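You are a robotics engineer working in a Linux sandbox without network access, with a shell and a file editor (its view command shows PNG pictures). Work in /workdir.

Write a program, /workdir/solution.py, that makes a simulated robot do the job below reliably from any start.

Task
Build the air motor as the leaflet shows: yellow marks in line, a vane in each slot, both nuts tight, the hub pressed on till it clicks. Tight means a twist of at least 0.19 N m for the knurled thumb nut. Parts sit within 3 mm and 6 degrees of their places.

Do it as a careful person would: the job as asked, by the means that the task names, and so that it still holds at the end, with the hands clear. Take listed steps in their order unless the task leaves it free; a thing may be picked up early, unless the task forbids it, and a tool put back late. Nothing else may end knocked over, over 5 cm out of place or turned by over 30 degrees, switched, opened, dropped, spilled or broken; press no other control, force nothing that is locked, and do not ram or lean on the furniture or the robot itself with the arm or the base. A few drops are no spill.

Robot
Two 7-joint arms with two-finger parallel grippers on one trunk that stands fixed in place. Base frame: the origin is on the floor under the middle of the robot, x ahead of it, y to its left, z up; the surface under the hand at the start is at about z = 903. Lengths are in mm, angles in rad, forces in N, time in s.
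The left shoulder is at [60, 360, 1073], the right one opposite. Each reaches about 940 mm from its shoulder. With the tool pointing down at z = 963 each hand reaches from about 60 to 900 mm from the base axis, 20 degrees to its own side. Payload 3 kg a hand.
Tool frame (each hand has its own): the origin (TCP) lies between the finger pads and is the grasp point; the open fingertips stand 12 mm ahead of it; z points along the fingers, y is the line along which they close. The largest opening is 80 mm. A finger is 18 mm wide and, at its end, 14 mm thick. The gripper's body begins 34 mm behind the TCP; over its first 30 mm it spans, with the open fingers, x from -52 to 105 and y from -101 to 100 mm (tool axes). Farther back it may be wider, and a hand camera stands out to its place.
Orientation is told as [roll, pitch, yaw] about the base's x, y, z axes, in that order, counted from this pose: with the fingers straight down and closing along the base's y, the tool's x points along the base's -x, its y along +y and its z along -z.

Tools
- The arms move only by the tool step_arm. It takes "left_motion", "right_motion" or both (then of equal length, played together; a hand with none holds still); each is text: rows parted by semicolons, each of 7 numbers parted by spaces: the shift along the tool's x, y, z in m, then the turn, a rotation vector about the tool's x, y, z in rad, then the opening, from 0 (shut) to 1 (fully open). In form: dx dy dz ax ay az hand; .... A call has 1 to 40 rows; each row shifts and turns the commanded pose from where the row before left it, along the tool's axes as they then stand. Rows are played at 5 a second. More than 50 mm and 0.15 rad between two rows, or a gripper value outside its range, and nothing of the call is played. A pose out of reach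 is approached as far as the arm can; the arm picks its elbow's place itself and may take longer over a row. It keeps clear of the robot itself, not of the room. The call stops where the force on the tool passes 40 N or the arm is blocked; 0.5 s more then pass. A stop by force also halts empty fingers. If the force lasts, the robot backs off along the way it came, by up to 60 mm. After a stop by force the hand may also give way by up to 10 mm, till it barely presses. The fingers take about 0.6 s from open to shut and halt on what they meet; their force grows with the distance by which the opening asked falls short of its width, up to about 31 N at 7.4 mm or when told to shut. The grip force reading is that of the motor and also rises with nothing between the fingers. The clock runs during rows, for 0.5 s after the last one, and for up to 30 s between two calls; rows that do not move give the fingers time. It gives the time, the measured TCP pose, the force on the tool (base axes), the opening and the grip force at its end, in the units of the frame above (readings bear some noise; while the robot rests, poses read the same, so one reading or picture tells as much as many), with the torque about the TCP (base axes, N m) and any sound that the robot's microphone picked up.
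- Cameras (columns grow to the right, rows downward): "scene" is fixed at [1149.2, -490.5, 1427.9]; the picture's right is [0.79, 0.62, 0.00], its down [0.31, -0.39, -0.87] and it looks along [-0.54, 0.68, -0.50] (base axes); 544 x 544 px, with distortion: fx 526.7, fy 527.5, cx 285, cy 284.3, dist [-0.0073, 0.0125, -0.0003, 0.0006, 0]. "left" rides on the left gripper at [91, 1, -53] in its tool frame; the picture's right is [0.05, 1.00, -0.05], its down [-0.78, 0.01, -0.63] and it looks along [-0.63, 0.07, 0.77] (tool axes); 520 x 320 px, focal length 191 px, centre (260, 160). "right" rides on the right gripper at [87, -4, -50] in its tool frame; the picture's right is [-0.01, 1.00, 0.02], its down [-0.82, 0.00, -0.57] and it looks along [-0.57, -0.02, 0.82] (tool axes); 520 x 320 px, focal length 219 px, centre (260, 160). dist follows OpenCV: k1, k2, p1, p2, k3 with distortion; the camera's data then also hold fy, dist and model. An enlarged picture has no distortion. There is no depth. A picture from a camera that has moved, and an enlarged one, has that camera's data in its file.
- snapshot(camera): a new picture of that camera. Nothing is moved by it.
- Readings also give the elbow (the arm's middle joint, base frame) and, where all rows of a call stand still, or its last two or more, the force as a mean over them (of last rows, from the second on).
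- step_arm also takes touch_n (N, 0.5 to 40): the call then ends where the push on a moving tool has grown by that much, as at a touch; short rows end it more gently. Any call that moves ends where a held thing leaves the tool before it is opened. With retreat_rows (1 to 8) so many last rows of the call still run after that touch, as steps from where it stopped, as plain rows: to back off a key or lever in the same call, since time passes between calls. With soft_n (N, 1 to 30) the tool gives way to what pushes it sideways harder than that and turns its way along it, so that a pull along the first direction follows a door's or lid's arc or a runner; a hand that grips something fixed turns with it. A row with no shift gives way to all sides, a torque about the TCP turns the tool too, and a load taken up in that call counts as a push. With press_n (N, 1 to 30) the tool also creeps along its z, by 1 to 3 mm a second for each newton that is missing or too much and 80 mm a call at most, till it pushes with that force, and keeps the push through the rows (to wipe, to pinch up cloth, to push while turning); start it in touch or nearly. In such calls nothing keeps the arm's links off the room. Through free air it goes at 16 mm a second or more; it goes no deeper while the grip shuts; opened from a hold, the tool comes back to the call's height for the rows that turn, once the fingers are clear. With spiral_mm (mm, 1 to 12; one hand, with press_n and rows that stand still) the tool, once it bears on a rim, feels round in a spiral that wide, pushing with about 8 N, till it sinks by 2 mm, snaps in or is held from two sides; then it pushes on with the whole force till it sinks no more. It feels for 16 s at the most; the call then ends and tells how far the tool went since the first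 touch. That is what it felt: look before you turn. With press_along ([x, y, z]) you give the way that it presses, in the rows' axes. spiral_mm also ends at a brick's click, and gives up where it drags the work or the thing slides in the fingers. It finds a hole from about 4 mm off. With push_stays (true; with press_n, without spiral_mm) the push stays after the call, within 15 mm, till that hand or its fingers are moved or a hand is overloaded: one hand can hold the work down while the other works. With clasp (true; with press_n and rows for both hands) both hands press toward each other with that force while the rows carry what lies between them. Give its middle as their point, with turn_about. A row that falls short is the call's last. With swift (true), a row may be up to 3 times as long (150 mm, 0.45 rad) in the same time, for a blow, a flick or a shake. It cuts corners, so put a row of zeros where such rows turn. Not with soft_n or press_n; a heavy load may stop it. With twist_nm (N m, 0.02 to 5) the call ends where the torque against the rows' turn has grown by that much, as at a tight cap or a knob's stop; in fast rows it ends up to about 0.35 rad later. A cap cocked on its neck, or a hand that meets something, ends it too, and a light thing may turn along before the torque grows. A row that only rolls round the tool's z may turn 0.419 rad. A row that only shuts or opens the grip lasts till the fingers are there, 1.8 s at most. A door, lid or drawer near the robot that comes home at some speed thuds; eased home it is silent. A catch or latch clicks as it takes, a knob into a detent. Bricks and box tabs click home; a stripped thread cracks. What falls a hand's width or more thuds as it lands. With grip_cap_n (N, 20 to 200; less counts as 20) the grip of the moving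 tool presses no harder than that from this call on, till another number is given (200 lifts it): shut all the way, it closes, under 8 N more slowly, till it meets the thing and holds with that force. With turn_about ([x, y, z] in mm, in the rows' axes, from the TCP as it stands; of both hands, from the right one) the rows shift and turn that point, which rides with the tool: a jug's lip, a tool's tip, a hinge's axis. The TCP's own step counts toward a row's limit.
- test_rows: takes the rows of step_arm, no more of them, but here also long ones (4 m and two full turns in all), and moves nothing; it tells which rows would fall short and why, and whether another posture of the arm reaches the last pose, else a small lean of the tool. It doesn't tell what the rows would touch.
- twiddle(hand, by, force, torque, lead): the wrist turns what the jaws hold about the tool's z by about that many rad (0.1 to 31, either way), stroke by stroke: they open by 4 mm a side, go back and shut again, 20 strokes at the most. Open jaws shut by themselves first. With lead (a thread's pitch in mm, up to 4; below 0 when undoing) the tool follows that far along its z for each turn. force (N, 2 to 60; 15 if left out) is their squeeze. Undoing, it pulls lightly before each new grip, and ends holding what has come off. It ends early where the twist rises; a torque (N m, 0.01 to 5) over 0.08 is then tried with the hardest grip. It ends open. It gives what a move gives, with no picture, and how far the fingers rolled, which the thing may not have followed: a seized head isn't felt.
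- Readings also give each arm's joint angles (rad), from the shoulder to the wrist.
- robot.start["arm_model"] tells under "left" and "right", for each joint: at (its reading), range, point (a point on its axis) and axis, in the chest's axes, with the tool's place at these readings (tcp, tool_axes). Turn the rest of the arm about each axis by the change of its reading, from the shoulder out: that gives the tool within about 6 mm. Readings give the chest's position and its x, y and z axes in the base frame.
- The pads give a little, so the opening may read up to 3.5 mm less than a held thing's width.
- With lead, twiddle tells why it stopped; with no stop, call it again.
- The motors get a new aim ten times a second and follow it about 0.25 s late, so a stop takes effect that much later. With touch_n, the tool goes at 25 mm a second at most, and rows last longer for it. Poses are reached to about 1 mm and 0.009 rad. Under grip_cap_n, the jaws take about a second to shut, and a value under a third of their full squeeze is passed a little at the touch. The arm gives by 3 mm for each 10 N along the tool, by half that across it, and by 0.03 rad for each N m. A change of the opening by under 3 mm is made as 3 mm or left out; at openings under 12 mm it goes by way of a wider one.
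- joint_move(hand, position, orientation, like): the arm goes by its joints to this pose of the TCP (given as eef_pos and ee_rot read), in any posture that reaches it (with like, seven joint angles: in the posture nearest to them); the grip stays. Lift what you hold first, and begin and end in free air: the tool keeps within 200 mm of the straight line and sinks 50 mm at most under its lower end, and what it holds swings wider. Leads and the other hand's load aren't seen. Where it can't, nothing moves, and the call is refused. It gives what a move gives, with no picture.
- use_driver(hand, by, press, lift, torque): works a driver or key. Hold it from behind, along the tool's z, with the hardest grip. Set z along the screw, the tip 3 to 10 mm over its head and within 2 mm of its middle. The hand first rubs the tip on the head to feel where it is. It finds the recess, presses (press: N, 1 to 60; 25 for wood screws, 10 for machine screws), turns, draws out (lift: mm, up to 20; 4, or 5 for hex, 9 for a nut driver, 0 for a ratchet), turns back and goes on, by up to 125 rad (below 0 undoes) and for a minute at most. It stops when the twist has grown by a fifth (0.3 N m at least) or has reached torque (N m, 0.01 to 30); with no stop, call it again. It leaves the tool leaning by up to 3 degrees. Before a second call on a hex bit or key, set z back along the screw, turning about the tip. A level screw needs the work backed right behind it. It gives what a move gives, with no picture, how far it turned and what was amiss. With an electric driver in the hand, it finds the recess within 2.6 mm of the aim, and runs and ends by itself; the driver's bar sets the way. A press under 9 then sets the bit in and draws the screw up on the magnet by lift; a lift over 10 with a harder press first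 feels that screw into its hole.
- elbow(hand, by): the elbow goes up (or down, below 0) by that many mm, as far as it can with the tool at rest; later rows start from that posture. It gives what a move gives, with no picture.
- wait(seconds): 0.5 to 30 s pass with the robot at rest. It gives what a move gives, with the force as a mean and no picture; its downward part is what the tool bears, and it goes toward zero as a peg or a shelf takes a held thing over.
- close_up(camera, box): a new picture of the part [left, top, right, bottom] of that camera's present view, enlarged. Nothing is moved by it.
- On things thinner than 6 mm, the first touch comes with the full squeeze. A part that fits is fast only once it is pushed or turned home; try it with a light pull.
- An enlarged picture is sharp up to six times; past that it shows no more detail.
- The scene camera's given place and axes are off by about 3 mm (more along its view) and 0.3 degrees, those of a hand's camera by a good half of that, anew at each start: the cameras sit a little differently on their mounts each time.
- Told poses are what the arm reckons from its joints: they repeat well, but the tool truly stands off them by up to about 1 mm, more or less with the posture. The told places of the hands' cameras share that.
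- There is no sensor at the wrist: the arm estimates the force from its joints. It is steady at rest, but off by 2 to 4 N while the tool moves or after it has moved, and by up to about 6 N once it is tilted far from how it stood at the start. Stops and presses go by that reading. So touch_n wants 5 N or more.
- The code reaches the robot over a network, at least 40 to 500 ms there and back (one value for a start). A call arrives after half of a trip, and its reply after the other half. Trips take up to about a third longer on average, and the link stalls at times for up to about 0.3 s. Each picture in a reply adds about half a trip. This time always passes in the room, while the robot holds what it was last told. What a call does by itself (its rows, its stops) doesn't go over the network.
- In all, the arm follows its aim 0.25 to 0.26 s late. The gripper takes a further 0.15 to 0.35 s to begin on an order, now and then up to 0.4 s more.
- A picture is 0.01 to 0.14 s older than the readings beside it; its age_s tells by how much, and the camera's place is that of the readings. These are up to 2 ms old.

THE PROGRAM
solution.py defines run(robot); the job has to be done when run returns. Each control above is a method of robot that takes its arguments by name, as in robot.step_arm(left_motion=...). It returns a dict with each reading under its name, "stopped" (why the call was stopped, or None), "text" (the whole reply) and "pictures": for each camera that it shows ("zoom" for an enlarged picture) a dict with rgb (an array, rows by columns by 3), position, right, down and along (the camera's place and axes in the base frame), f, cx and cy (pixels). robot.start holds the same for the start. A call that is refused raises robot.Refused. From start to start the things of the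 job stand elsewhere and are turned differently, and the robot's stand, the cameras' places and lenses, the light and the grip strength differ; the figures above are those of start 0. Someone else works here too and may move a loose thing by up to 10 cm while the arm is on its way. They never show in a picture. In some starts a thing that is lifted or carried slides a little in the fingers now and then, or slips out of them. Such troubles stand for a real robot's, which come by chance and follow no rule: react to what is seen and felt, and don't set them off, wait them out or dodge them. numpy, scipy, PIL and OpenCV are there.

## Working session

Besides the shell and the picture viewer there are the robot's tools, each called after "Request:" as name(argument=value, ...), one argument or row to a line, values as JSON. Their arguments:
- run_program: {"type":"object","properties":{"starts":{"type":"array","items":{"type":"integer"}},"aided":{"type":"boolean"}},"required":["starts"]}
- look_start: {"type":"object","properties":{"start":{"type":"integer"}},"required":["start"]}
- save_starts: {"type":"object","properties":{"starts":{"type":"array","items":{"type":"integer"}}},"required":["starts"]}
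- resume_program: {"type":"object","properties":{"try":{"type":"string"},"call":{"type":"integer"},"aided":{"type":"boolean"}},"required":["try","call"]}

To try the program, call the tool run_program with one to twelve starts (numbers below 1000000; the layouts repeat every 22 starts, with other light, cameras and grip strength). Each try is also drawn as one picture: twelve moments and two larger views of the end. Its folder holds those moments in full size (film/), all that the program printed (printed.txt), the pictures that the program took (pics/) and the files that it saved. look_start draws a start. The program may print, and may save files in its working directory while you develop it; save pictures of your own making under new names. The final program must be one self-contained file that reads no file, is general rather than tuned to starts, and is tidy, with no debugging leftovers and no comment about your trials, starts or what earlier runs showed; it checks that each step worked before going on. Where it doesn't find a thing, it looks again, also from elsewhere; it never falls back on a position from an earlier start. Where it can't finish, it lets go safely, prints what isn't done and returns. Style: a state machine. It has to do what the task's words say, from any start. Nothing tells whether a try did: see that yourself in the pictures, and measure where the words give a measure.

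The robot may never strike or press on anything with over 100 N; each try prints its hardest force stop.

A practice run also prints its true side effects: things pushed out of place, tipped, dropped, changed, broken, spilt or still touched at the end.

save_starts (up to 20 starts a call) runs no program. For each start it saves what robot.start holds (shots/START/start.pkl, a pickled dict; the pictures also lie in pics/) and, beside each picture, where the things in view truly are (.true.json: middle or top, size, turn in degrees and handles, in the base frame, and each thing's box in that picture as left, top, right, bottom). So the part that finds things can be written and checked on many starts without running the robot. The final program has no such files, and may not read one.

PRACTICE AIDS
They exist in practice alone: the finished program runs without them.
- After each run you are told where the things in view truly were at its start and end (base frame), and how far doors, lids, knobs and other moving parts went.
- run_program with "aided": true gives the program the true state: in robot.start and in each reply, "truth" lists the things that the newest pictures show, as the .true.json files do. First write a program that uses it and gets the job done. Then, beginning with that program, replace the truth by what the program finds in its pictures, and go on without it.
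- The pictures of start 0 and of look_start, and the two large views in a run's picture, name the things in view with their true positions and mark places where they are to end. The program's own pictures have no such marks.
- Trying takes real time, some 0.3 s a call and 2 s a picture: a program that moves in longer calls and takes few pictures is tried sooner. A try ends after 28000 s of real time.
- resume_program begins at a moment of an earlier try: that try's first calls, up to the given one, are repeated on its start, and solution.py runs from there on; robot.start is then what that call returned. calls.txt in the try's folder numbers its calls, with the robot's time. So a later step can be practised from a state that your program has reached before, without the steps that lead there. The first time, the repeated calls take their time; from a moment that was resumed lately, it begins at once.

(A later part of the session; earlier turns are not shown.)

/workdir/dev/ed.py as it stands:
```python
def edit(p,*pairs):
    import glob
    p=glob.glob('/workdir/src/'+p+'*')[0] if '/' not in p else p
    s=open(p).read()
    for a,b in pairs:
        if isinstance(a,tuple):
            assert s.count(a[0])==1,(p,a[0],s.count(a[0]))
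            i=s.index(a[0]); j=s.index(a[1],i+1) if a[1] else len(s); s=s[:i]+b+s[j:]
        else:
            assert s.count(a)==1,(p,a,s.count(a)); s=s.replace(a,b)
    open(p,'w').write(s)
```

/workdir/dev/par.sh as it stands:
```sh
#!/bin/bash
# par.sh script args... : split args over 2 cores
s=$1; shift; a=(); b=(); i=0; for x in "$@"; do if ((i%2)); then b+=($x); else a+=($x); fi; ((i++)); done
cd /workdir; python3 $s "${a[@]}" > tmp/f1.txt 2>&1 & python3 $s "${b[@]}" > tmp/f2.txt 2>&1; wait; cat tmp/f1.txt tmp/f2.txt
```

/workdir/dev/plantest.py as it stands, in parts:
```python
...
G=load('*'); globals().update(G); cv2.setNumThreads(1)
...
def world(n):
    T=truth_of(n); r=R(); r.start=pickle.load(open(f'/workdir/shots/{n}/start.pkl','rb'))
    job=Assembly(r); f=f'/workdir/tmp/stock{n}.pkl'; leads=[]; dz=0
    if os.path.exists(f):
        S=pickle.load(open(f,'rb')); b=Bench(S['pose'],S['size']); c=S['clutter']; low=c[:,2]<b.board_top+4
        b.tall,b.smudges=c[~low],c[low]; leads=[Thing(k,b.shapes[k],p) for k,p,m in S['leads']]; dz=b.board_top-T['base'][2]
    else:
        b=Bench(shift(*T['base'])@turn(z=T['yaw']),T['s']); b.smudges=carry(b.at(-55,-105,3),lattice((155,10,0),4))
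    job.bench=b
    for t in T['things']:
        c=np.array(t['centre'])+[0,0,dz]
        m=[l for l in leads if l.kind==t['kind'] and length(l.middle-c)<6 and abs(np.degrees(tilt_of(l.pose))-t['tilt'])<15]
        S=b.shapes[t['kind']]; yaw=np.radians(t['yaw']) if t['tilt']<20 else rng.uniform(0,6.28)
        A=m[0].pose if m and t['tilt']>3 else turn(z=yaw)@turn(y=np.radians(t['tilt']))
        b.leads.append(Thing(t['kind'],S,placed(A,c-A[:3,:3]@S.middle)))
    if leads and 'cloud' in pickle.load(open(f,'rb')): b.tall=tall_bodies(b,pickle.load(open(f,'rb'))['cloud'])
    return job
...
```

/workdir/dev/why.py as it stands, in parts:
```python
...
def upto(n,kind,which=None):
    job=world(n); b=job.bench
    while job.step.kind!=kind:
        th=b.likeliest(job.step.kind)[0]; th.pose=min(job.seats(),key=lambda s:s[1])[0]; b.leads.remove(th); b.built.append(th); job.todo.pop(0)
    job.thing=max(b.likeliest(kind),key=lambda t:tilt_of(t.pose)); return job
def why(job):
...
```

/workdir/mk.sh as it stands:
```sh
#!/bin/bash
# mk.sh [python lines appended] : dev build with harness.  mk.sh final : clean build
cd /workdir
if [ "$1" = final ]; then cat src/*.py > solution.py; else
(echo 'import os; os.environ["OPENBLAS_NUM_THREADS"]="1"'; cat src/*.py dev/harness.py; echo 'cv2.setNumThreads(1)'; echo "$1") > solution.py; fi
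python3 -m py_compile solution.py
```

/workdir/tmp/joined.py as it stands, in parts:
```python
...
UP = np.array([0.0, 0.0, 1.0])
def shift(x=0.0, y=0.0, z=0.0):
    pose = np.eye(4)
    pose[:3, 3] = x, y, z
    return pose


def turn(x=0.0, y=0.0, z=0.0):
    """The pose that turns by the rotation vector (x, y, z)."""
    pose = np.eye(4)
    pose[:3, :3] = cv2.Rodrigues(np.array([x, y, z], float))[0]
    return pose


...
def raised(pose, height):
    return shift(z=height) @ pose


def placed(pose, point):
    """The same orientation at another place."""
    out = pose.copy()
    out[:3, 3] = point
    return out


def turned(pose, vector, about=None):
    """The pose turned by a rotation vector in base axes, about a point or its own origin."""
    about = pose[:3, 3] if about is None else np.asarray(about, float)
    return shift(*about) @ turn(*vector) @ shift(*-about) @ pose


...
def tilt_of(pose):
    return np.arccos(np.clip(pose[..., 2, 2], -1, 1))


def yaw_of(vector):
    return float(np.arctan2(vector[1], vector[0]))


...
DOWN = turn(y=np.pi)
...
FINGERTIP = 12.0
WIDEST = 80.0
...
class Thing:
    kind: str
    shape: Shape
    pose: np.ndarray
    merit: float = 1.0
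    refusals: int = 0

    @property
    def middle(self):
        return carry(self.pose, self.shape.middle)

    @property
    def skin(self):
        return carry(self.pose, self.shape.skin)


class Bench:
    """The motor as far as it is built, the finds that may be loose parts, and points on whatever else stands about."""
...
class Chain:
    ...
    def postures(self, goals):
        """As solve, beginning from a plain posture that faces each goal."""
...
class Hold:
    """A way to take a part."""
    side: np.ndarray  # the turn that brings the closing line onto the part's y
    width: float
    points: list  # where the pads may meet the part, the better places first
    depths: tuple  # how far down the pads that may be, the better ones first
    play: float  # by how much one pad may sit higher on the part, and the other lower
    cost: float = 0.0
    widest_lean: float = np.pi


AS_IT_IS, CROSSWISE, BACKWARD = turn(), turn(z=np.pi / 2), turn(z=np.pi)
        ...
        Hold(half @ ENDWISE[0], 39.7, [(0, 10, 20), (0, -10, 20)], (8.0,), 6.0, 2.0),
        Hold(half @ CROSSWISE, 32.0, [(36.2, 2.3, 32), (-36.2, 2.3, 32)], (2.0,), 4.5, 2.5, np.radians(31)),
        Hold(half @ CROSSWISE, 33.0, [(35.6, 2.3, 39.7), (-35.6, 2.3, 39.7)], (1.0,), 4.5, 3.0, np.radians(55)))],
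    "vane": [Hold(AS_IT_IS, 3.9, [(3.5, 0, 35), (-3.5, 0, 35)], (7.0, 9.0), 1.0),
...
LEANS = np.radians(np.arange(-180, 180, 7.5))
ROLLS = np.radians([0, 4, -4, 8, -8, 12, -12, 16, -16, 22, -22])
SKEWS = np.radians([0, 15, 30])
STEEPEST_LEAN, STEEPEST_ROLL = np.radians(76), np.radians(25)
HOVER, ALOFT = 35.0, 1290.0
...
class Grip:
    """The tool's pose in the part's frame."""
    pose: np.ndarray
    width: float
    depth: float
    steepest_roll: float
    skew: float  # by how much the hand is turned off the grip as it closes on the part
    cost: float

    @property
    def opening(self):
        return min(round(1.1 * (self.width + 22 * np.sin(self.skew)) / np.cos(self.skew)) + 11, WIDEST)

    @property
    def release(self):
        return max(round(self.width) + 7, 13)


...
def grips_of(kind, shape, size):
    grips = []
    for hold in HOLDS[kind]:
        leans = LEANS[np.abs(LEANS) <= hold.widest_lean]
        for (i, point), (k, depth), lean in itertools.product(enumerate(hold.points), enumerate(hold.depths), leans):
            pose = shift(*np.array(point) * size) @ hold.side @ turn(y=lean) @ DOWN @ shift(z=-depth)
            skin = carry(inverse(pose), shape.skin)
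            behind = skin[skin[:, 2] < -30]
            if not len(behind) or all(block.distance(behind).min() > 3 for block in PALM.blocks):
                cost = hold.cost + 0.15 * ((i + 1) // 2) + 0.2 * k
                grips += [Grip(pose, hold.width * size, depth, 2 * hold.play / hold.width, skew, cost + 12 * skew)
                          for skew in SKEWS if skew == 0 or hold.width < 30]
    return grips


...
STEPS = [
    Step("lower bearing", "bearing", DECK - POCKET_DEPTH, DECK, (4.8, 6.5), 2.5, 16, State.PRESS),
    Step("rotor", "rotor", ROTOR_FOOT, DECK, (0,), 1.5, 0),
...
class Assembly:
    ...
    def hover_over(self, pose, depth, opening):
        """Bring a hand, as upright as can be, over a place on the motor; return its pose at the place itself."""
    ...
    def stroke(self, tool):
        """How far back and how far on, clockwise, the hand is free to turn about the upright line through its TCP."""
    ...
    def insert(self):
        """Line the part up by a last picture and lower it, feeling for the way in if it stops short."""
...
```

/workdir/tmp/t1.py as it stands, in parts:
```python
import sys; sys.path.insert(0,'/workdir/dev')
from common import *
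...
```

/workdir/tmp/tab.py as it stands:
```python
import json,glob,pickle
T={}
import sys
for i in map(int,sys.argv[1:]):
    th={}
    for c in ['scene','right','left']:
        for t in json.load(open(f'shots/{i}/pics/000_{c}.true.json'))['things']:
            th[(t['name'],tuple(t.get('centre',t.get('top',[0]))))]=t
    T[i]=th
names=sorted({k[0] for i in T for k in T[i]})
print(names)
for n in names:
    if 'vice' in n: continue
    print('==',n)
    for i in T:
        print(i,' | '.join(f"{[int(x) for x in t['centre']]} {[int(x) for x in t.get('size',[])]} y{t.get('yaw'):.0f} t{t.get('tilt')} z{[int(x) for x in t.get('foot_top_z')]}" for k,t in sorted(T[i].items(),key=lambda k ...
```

```bash
cd /workdir; grep -n "def tighten" -A32 src/h_states.py; grep -n "def spin" -A8 src/e_arm.py; ls tmp/stock*.pkl | tr '\n' ' '; sed -n 1,40p dev/ortho.py; ls runs | tr '\n' ' ' | cut -c1-1500
```

```text
423:    def tighten(self):
424-        """Run the nut down its stud stroke by stroke, till it has twice been felt to withstand the full twist."""
425-        nut, twists = self.thing, [0.0]
426-        loose = round(2 * nut.shape.blocks[0].radius + 5.3)
427-        tool = self.hover_over(raised(nut.pose, nut.shape.height), 0, loose)
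428-        arm = self.arm
429-        if arm.feel_down(tool) > 3:
430-            raise Setback("the fingers did not get round the nut")
431-        back, on = self.stroke(tool)
432-        if on - back < 0.5:
433-            raise Setback("the hand has no room to turn the nut")
434-        sweep_angle = on - back - CREEP
435-        arm.spin(back)
436-        for _ in range(int(2 * np.pi * NUT_TURNS / (on - back)) + 10):
437-            arm.opening = 0
438-            arm.spin(sweep_angle, CREEP)
439-            borne = arm.twist
440-            arm.set_opening(loose)
441-            twists = sorted([*twists, borne - arm.twist])
442-            self.finished = twists[-2] >= NUT_TORQUE
443-            if self.finished:
444-                break
445-            sweep_angle *= twists[-1] < 0.75 * NUT_TORQUE
446-            arm.spin(-sweep_angle - CREEP)
447-        arm.lift(HOVER + 10)
448-        return State.CHECK
449-
450-    def check(self):
451-        """See that the part is in its place and all the way down."""
452-        bench, thing, step = self.bench, self.thing, self.step
453-        shape, top, again = thing.shape, thing.shape.height * UP, self.doubted
454-        views = self.look(carry(thing.pose, top), 115, count=2 + again)
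455-        self.sight_motor(views)
157:    def spin(self, angle, creep=0.0):
158-        """Let the fingers get to their opening, then turn clockwise about the TCP by an angle, and slowly on by creep."""
159-        axis, swing = (self.aim[:3, 2], 0.4) if tilt_of(self.aim) > np.pi - 0.02 else (-UP, 0.14)
160-        angles = np.r_[np.sign(angle) * spread_over(0, abs(angle), swing), angle + spread_over(0, creep, 0.03)]
161-        if not self.play([turned(self.aim, part * axis) for part in angles]):
162-            raise Setback(f"the {self.name} hand was {self.reply['stopped']}")
163-
164-    def set_opening(self, opening):
165-        self.opening = opening
tmp/stock0.pkl tmp/stock1.pkl tmp/stock10.pkl tmp/stock11.pkl tmp/stock12.pkl tmp/stock13.pkl tmp/stock14.pkl tmp/stock16.pkl tmp/stock17.pkl tmp/stock18.pkl tmp/stock2.pkl tmp/stock21.pkl tmp/stock3.pkl tmp/stock4.pkl tmp/stock5.pkl tmp/stock7.pkl tmp/stock8.pkl tmp/stock9.pkl from common import *
globals().update(dev())
ims=[]
for run in sys.argv[1:]:
    E=[e for e in entries(run) if e['state']=='SURVEY' and e['f']>300][:18]
    n=int(run.split('start')[1]); T=truth_of(n); c=T['base']
    ys,xs=np.meshgrid(c[1]+np.arange(380,-380,-1.),c[0]+np.arange(240,-220,-1.))
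    P=np.dstack([xs,ys,0*xs+c[2]+5]); im=np.zeros(P.shape); best=np.zeros(P.shape[:2])
    for e in E:
        v=mkview(e); px=v.project(P); m=np.minimum(px,v.size-px).min(-1); k=m>best; best[k]=m[k]; im[k]=sample(v.rgb,px)[k]
    im=np.ascontiguousarray(im[...,::-1].astype('u1'))
    for sy in (360,-360):
        for r,col in ((790,(0,255,0)),(900,(0,0,255))): cv2.circle(im,(int(c[1]+380-sy),int(c[0]+240-60)),r,col,1)
    cv2.putText(im,str(n%22),(5,20),0,.7,(0,255,255),2); ims.append(im)
if len(ims)%2: ims.append(0*im)
cv2.imwrite('/workdir/tmp/m.png',np.vstack([np.hstack(ims[k:k+2]) for k in range(0,len(ims),2)]))
003_start11 005_start0 006_start0 007_start11 008_start13 008_start14 008_start16 008_start5 009_start11 010_start1 011_start1 012_start1 012_start10 012_start18 013_start1 014_start1 014_start10 014_start6 015_start1 016_start0 016_start1 016_start10 016_start13 016_start15 016_start16 016_start18 016_start21 016_start3 016_start5 016_start7 017_start1 018_start1 019_start1100 019_start1102 019_start1104 019_start1105 019_start1107 019_start1108 019_start1111 019_start1112 019_start1116 019_start1117 019_start1118 019_start1121 020_start2201 020_start2206 020_start2209 020_start2210 021_start2206 022_start2206 023_start2206 024_start2200 024_start2201 024_start2202 024_start2207 024_start2209 024_start2210 024_start2211 024_start2214 025_start2209 026_start2209 027_start2209 
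```

```bash
cd /workdir && python3 dev/ortho.py 016_start3 019_start1116 016_start13 019_start1105 2>&1 | tail -3; python3 tmp/tab.py 3 16 19 2>&1 | cut -c1-900
```

```text
['air motor base', 'ball bearing', 'knurled thumb nut', 'motor end plate', 'motor kit board', 'motor leaflet', 'orange drive hub', 'red motor cylinder', 'rotor vane', 'slotted rotor', 'vice jaw', 'vice screw bar']
== air motor base
3 
16 [782, -157, 967] [164, 100, 95] y-93 t0 z[919, 1015]
19 
== ball bearing
3 [662, 247, 919] [26, 26, 8] y-78 t0 z[915, 923] | [648, 312, 919] [26, 26, 8] y-78 t0 z[915, 923]
16 [683, -26, 930] [27, 27, 8] y-27 t0 z[926, 934] | [687, 41, 930] [27, 27, 8] y-93 t0 z[926, 934]
19 [604, 227, 925] [27, 27, 8] y-30 t0 z[921, 928] | [591, 294, 925] [27, 27, 8] y-79 t0 z[921, 928]
== knurled thumb nut
3 [749, -102, 916] [22, 22, 15] y71 t0 z[909, 924] | [666, 118, 916] [22, 22, 15] y-50 t0 z[909, 924]
16 [763, -440, 916] [22, 22, 15] y-102 t0 z[908, 923] | [805, -264, 927] [22, 22, 15] y-75 t0 z[919, 935]
19 [826, -132, 922] [23, 23, 16] y42 t0 z[914, 929] | [711, -9, 922] [23, 23, 16] y-138 t0 z[914, 929]
== motor end plate
3 [852, -40, 922] [98, 53, 12] y101 t0 z[916, 928]
16 [797, -368, 932] [100, 54, 13] y93 t7 z[919, 944]
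19 [800, -57, 928] [102, 55, 13] y141 t0 z[922, 934]
== motor kit board
3 [760, 142, 908] [528, 226, 22] y-78 t0 z[897, 919]
16 
19 [704, 117, 913] [547, 235, 22] y-79 t0 z[902, 925]
== motor leaflet
3 [644, 621, 1030] [420, 193, 265] y-79 t0 z[897, 1163]
16 [762, 397, 1040] [420, 193, 265] y-92 t0 z[908, 1173]
19 [602, 648, 1035] [420, 193, 265] y-79 t0 z[902, 1167]
== orange drive hub
3 [895, 15, 919] [21, 21, 28] y-22 t90 z[909, 929]
16 [913, -161, 918] [21, 21, 29] y-130 t90 z[904, 932]
19 [820, 91, 925] [22, 22, 29] y-155 t90 z[914, 935]
== red motor cylinder
3 [811, 350, 928] [98, 53, 38] y-166 t0 z[909, 946]
16 [790, 57, 939] [100, 54, 39] y-118 t0 z[919, 958]
19 [760, 353, 933] [102, 55, 39] y-107 t0 z[914, 953]
== rotor vane
3 [683, 67, 927] [12, 4, 37] y86 t0 z[909, 945] | [705, 106, 927] [12, 4, 37] y95 t0 z[909, 945] | [675, 169, 927] [12, 4, 37] y102 t0 z[909, 945] | [664, 208, 927] [12, 4, 37] y119 t0 z[909, 945]
16 [654, -222, 938] [12, 4, 38] y73 t0 z[919, 957] | [661, -158, 938] [12, 4, 38] y70 t0 z[919, 957] | [669, -114, 938] [12, 4, 38] y90 t0 z[919, 957] | [652, -84, 938] [12, 4, 38] y98 t0 z[919, 957]
19 [623, 21, 933] [12, 4, 38] y92 t0 z[914, 952] | [614, 78, 933] [12, 4, 38] y105 t0 z[914, 952] | [626, 142, 933] [12, 4, 38] y90 t0 z[914, 952] | [602, 150, 933] [12, 4, 38] y97 t0 z[914, 952]
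== slotted rotor
3 [702, 354, 946] [37, 37, 74] y-46 t0 z[909, 983]
16 [938, 21, 927] [38, 38, 76] y-94 t90 z[901, 953]
19 [741, 258, 952] [39, 39, 77] y-33 t0 z[914, 991]
```

View /workdir/tmp/m.png

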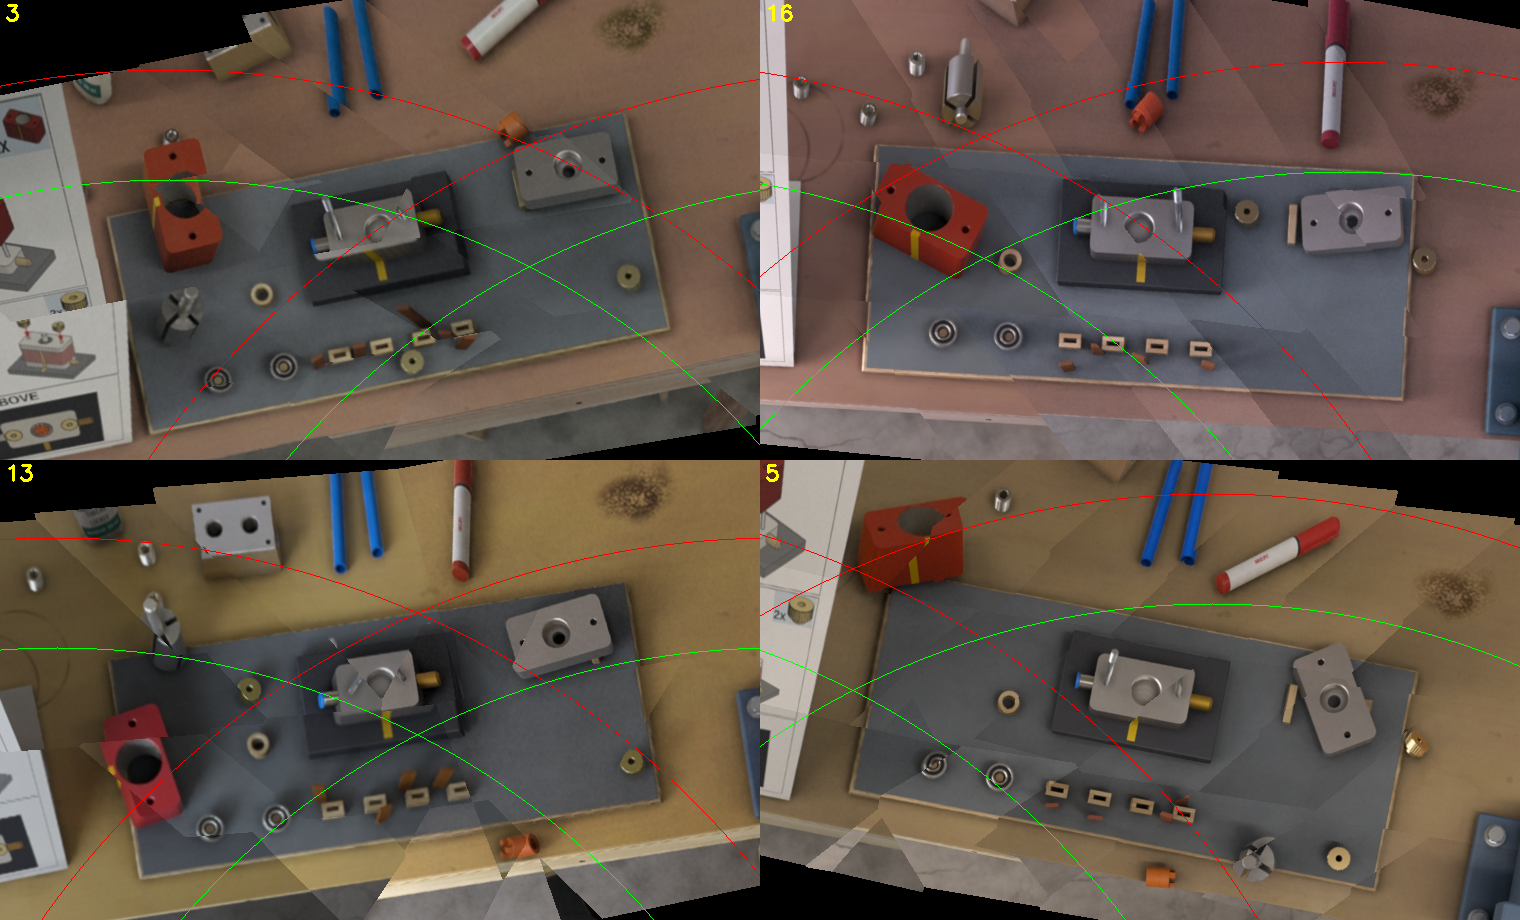

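```bash
cd /workdir && cat > tmp/e.py <<'EOF'
import sys; sys.path.insert(0,'/workdir/dev')
from ed import edit
edit('f_',('''    widest_lean: float = np.pi
''','''    widest_lean: float = np.pi
    skews: tuple = (0, 15, 30, 45)  # by how many degrees the hand may be turned off the hold as it closes
'''),
('''SKEWS = np.radians([0, 15, 30])
''',''),
('2.5, np.radians(31))','2.5, np.radians(31), (0,))'),('3.0, np.radians(55))','3.0, np.radians(55), (0,))'),
(('''    skew: float  #''','''    @property
    def release'''),'''    skew: float
    opening: int
    cost: float

'''),
(('''                cost = hold.cost + 0.15''','''    return grips'''),'''                for skew in np.radians(hold.skews):
                    span = min(1.1 * (width + 22 * np.sin(skew)) / np.cos(skew), 2 * shape.reach)
                    if span < WIDEST - 7:
                        grips.append(Grip(pose, width, depth, 2 * hold.play / hold.width, skew, min(round(span) + 11, WIDEST),
                                          hold.cost + 0.15 * ((i + 1) // 2) + 0.2 * k + 12 * skew))
'''),
('''        leans = LEANS[np.abs(LEANS) <= hold.widest_lean]
''','''        width, leans = hold.width * size, LEANS[np.abs(LEANS) <= hold.widest_lean]
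'''))
edit('h_',('DECK, (4.8, 6.5), 2.5, 16','DECK, (4.8, 6.5, 8), 2.5, 16'))
edit('/workdir/dev/plantest.py',
("b=Bench(S['pose'],S['size'])","b=Bench(S['pose'],float(os.environ.get('SIZE',S['size'])))"),
("turn(z=T['yaw']),T['s'])","turn(z=T['yaw']),float(os.environ.get('SIZE',T['s'])))"),
("        b.leads.append(Thing(t['kind'],S,placed(A,c-A[:3,:3]@S.middle)))","        c[2]=b.board_top+(c[2]-b.board_top)*b.size/T['s']\n        b.leads.append(Thing(t['kind'],S,placed(A,c-A[:3,:3]@S.middle)))"),
("        job.todo.pop(0)\n","""        job.thing=th
        if st.finish and st.kind in os.environ.get('KINDS',st.kind):
            def tr(bench,arm,goal,joints,load=None): arm.joints=joints
            G['travel']=tr; job.sight_motor=lambda:np.eye(4); J=[a.joints for a in job.arms]
            try:
                tool=job.hover_over(raised(th.pose,th.shape.height),*((0,28) if st.kind=='nut' else (FINGERTIP,st.straddle))); l=180-np.degrees(tilt_of(tool))
                if st.kind=='nut':
                    a,c=job.stroke(tool)
                    if c-a<2.5 or l>1: out.append(f'[nut lean{l:.0f} stroke{c-a:.1f}]')
                elif l>1: out.append(f'[press {st.kind[:3]} {l:.0f}]')
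            except Setback: out.append(f'[{st.kind} NOHOVER]')
            for a,j in zip(job.arms,J): a.joints=j
        job.todo.pop(0)
"""))
EOF
python3 tmp/e.py; SIZE=1.0 dev/par.sh dev/plantest.py 3 13 16 19 15 4; python3 dev/why.py 16:rotor
```

```text
Traceback (most recent call last):
  File "/workdir/dev/plantest.py", line 54, in <module>
    tool=job.hover_over(raised(th.pose,th.shape.height),*((0,28) if st.kind=='nut' else (FINGERTIP,st.straddle))); l=180-np.degrees(tilt_of(tool))
  File "/workdir/tmp/joined.py", line 1580, in hover_over
    self.use(arm).opening = opening
    ~~~~~~~~^^^^^
  File "/workdir/tmp/joined.py", line 1539, in use
    self.park(other)
    ~~~~~~~~~^^^^^^^
  File "/workdir/tmp/joined.py", line 1545, in park
    travel(self.bench, arm, pose, arm.chain.postures([pose])[0][0])
    ~~~~~~^^^^^^^^^^^^^^^^^^^^^^^^^^^^^^^^^^^^^^^^^^^^^^^^^^^^^^^^^
  File "/workdir/tmp/joined.py", line 1109, in travel
    arm.go(*out, *path, *back, goal)
    ~~~~~~^^^^^^^^^^^^^^^^^^^^^^^^^^
  File "/workdir/tmp/joined.py", line 752, in go
    if not self.move(*goals, goals[-1], **options):
           ~~~~~~~~~^^^^^^^^^^^^^^^^^^^^^^^^^^^^^^
  File "/workdir/tmp/joined.py", line 747, in move
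    return self.play(poses[1:], **options)
           ~~~~~~~~~^^^^^^^^^^^^^^^^^^^^^^
  File "/workdir/tmp/joined.py", line 731, in play
    self.note(self.robot.step_arm(**{f"{self.name}_motion": ";".join(rows)}, **options))
              ^^^^^^^^^^^^^^^^^^^
AttributeError: 'R' object has no attribute 'step_arm'
Traceback (most recent call last):
  File "/workdir/dev/plantest.py", line 54, in <module>
    tool=job.hover_over(raised(th.pose,th.shape.height),*((0,28) if st.kind=='nut' else (FINGERTIP,st.straddle))); l=180-np.degrees(tilt_of(tool))
  File "/workdir/tmp/joined.py", line 1580, in hover_over
    self.use(arm).opening = opening
    ~~~~~~~~^^^^^
  File "/workdir/tmp/joined.py", line 1539, in use
    self.park(other)
    ~~~~~~~~~^^^^^^^
  File "/workdir/tmp/joined.py", line 1545, in park
    travel(self.bench, arm, pose, arm.chain.postures([pose])[0][0])
    ~~~~~~^^^^^^^^^^^^^^^^^^^^^^^^^^^^^^^^^^^^^^^^^^^^^^^^^^^^^^^^^
  File "/workdir/tmp/joined.py", line 1109, in travel
    arm.go(*out, *path, *back, goal)
    ~~~~~~^^^^^^^^^^^^^^^^^^^^^^^^^^
  File "/workdir/tmp/joined.py", line 752, in go
    if not self.move(*goals, goals[-1], **options):
           ~~~~~~~~~^^^^^^^^^^^^^^^^^^^^^^^^^^^^^^
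  File "/workdir/tmp/joined.py", line 747, in move
    return self.play(poses[1:], **options)
           ~~~~~~~~~^^^^^^^^^^^^^^^^^^^^^^
  File "/workdir/tmp/joined.py", line 731, in play
    self.note(self.robot.step_arm(**{f"{self.name}_motion": ";".join(rows)}, **options))
              ^^^^^^^^^^^^^^^^^^^
AttributeError: 'R' object has no attribute 'step_arm'
16:rotor
  rotor [938.    21.   927.86] axis [ 1.   -0.06  0.01] x [0.05 0.87 0.5 ] dist [941, 957]
   left dir [ 0.93 -0.36] leans []
   right dir [0.92 0.4 ] leans []
```

```bash
cd /workdir && sed -i "s/G\['travel'\]=tr;/Assembly.park.__globals__['travel']=tr;/" dev/plantest.py && SIZE=1.0 dev/par.sh dev/plantest.py 3 13 16 19 15 4 2>&1 | tail -12; cat > tmp/t.py <<'EOF'
import sys; sys.path.insert(0,'/workdir/dev')
from why import *
job=upto(16,'rotor'); a=job.arms[0]; ch=a.chain
print('range',np.array(job.robot.start['arm_model']['left']['range']).round(2).tolist())
for st in (0.62,0.55,0.5):
  ch.low[3]=st
  for z in (928,963):
    o=[]
    for l in (0,20,30,45,55,65,72):
        D=np.arange(760,1000,2); d=np.array([.933,-.36,0])
        P=np.array([turned(shift(*(ch.shoulder*[1,1,0]+r*d+z*UP))@turn(z=yaw_of(d)+np.pi)@DOWN,np.cross(d,UP)*np.radians(l)) for r in D])
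        j,ok=ch.postures(P); o.append((l,D[ok].max() if ok.any() else None))
    print(st,z,o)
EOF
python3 tmp/t.py | sed 's/np.int64//g'
```

```text
3 cyl:l4.4/16(w32s0)>l0.5/0 van:l2.6/16 pla:r5.6/24(w56s15)>l0.2/0 [nut lean2 stroke3.0] hub:l11.4/31(w22s30)>l0.1/0 22s
16 rot:NONE cyl:r1.5/15 hub:NONE 18s
15 cyl:r2.2/22 van:r2.6/16 hub:r6.7/14>r0.1/0 11s
13 bea:l0.1/0>l0.1/0>l0.1/0>l0.1/0 [press bea 4] cyl:l3.4/15(w32s0)>r0.1/0>l1.9/22 van:l3.9/16 van:l3.3/16 van:l5.2/22 van:l3.6/15 pla:r1.1/8>l2.4/30 [press bea 8] [nut lean2 stroke3.0] [nut lean12 stroke1.1] hub:l6.4/14>l0.5/7 [press hub 8] 73s
19 van:l2.7/12 hub:NONE 26s
4 [press bea 4] cyl:l3.1/8(w32s0)>r0.1/0>r0.1/0>r0.1/0 van:r2.6/17 van:r1.7/16 van:r1.7/16 pla:r0.7/13>BAD [press bea 8] [nut lean2 stroke3.0] nut:l3.1/36>r0.2/0 [nut lean2 stroke4.4] hub:r3.6/25>l1.5/15 [press hub 8] 45s
range [[-2.86, 2.86], [-1.73, 1.73], [-2.86, 2.86], [0.1, 3.04], [-2.86, 2.86], [-0.58, 3.12], [-3.65, 2.08]]
0.62 928 [(0, (802)), (20, (870)), (30, (896)), (45, (922)), (55, (930)), (65, (928)), (72, (922))]
0.62 963 [(0, (798)), (20, (868)), (30, (896)), (45, (924)), (55, (934)), (65, (934)), (72, (928))]
0.55 928 [(0, (804)), (20, (872)), (30, (898)), (45, (924)), (55, (932)), (65, (930)), (72, (922))]
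0.55 963 [(0, (800)), (20, (870)), (30, (898)), (45, (926)), (55, (936)), (65, (936)), (72, (930))]
0.5 928 [(0, (804)), (20, (872)), (30, (898)), (45, (924)), (55, (932)), (65, (930)), (72, (924))]
0.5 963 [(0, (800)), (20, (870)), (30, (898)), (45, (926)), (55, (936)), (65, (936)), (72, (930))]
```

```bash
cd /workdir && cp -r src tmp/src_ctx7a && ./mk.sh "MAXWALL=4800; MAXCALLS=1000" && free -m && (nice -n 19 sh -c 'SIZE=1.0 python3 dev/plantest.py 0 1 2 5 6 7 8 9 10 11 12 14 17 18 20 21; echo; SIZE=0.92 python3 dev/plantest.py; SIZE=1.0 PLACE=1 python3 dev/why.py 13:bearing 4:cylinder 4:plate 16:hub 19:hub' > tmp/pt.txt 2>&1 &)
```

```text
               total        used        free      shared  buff/cache   available
Mem:            3983         374        3535          13         310        3609
Swap:              0           0           0
```

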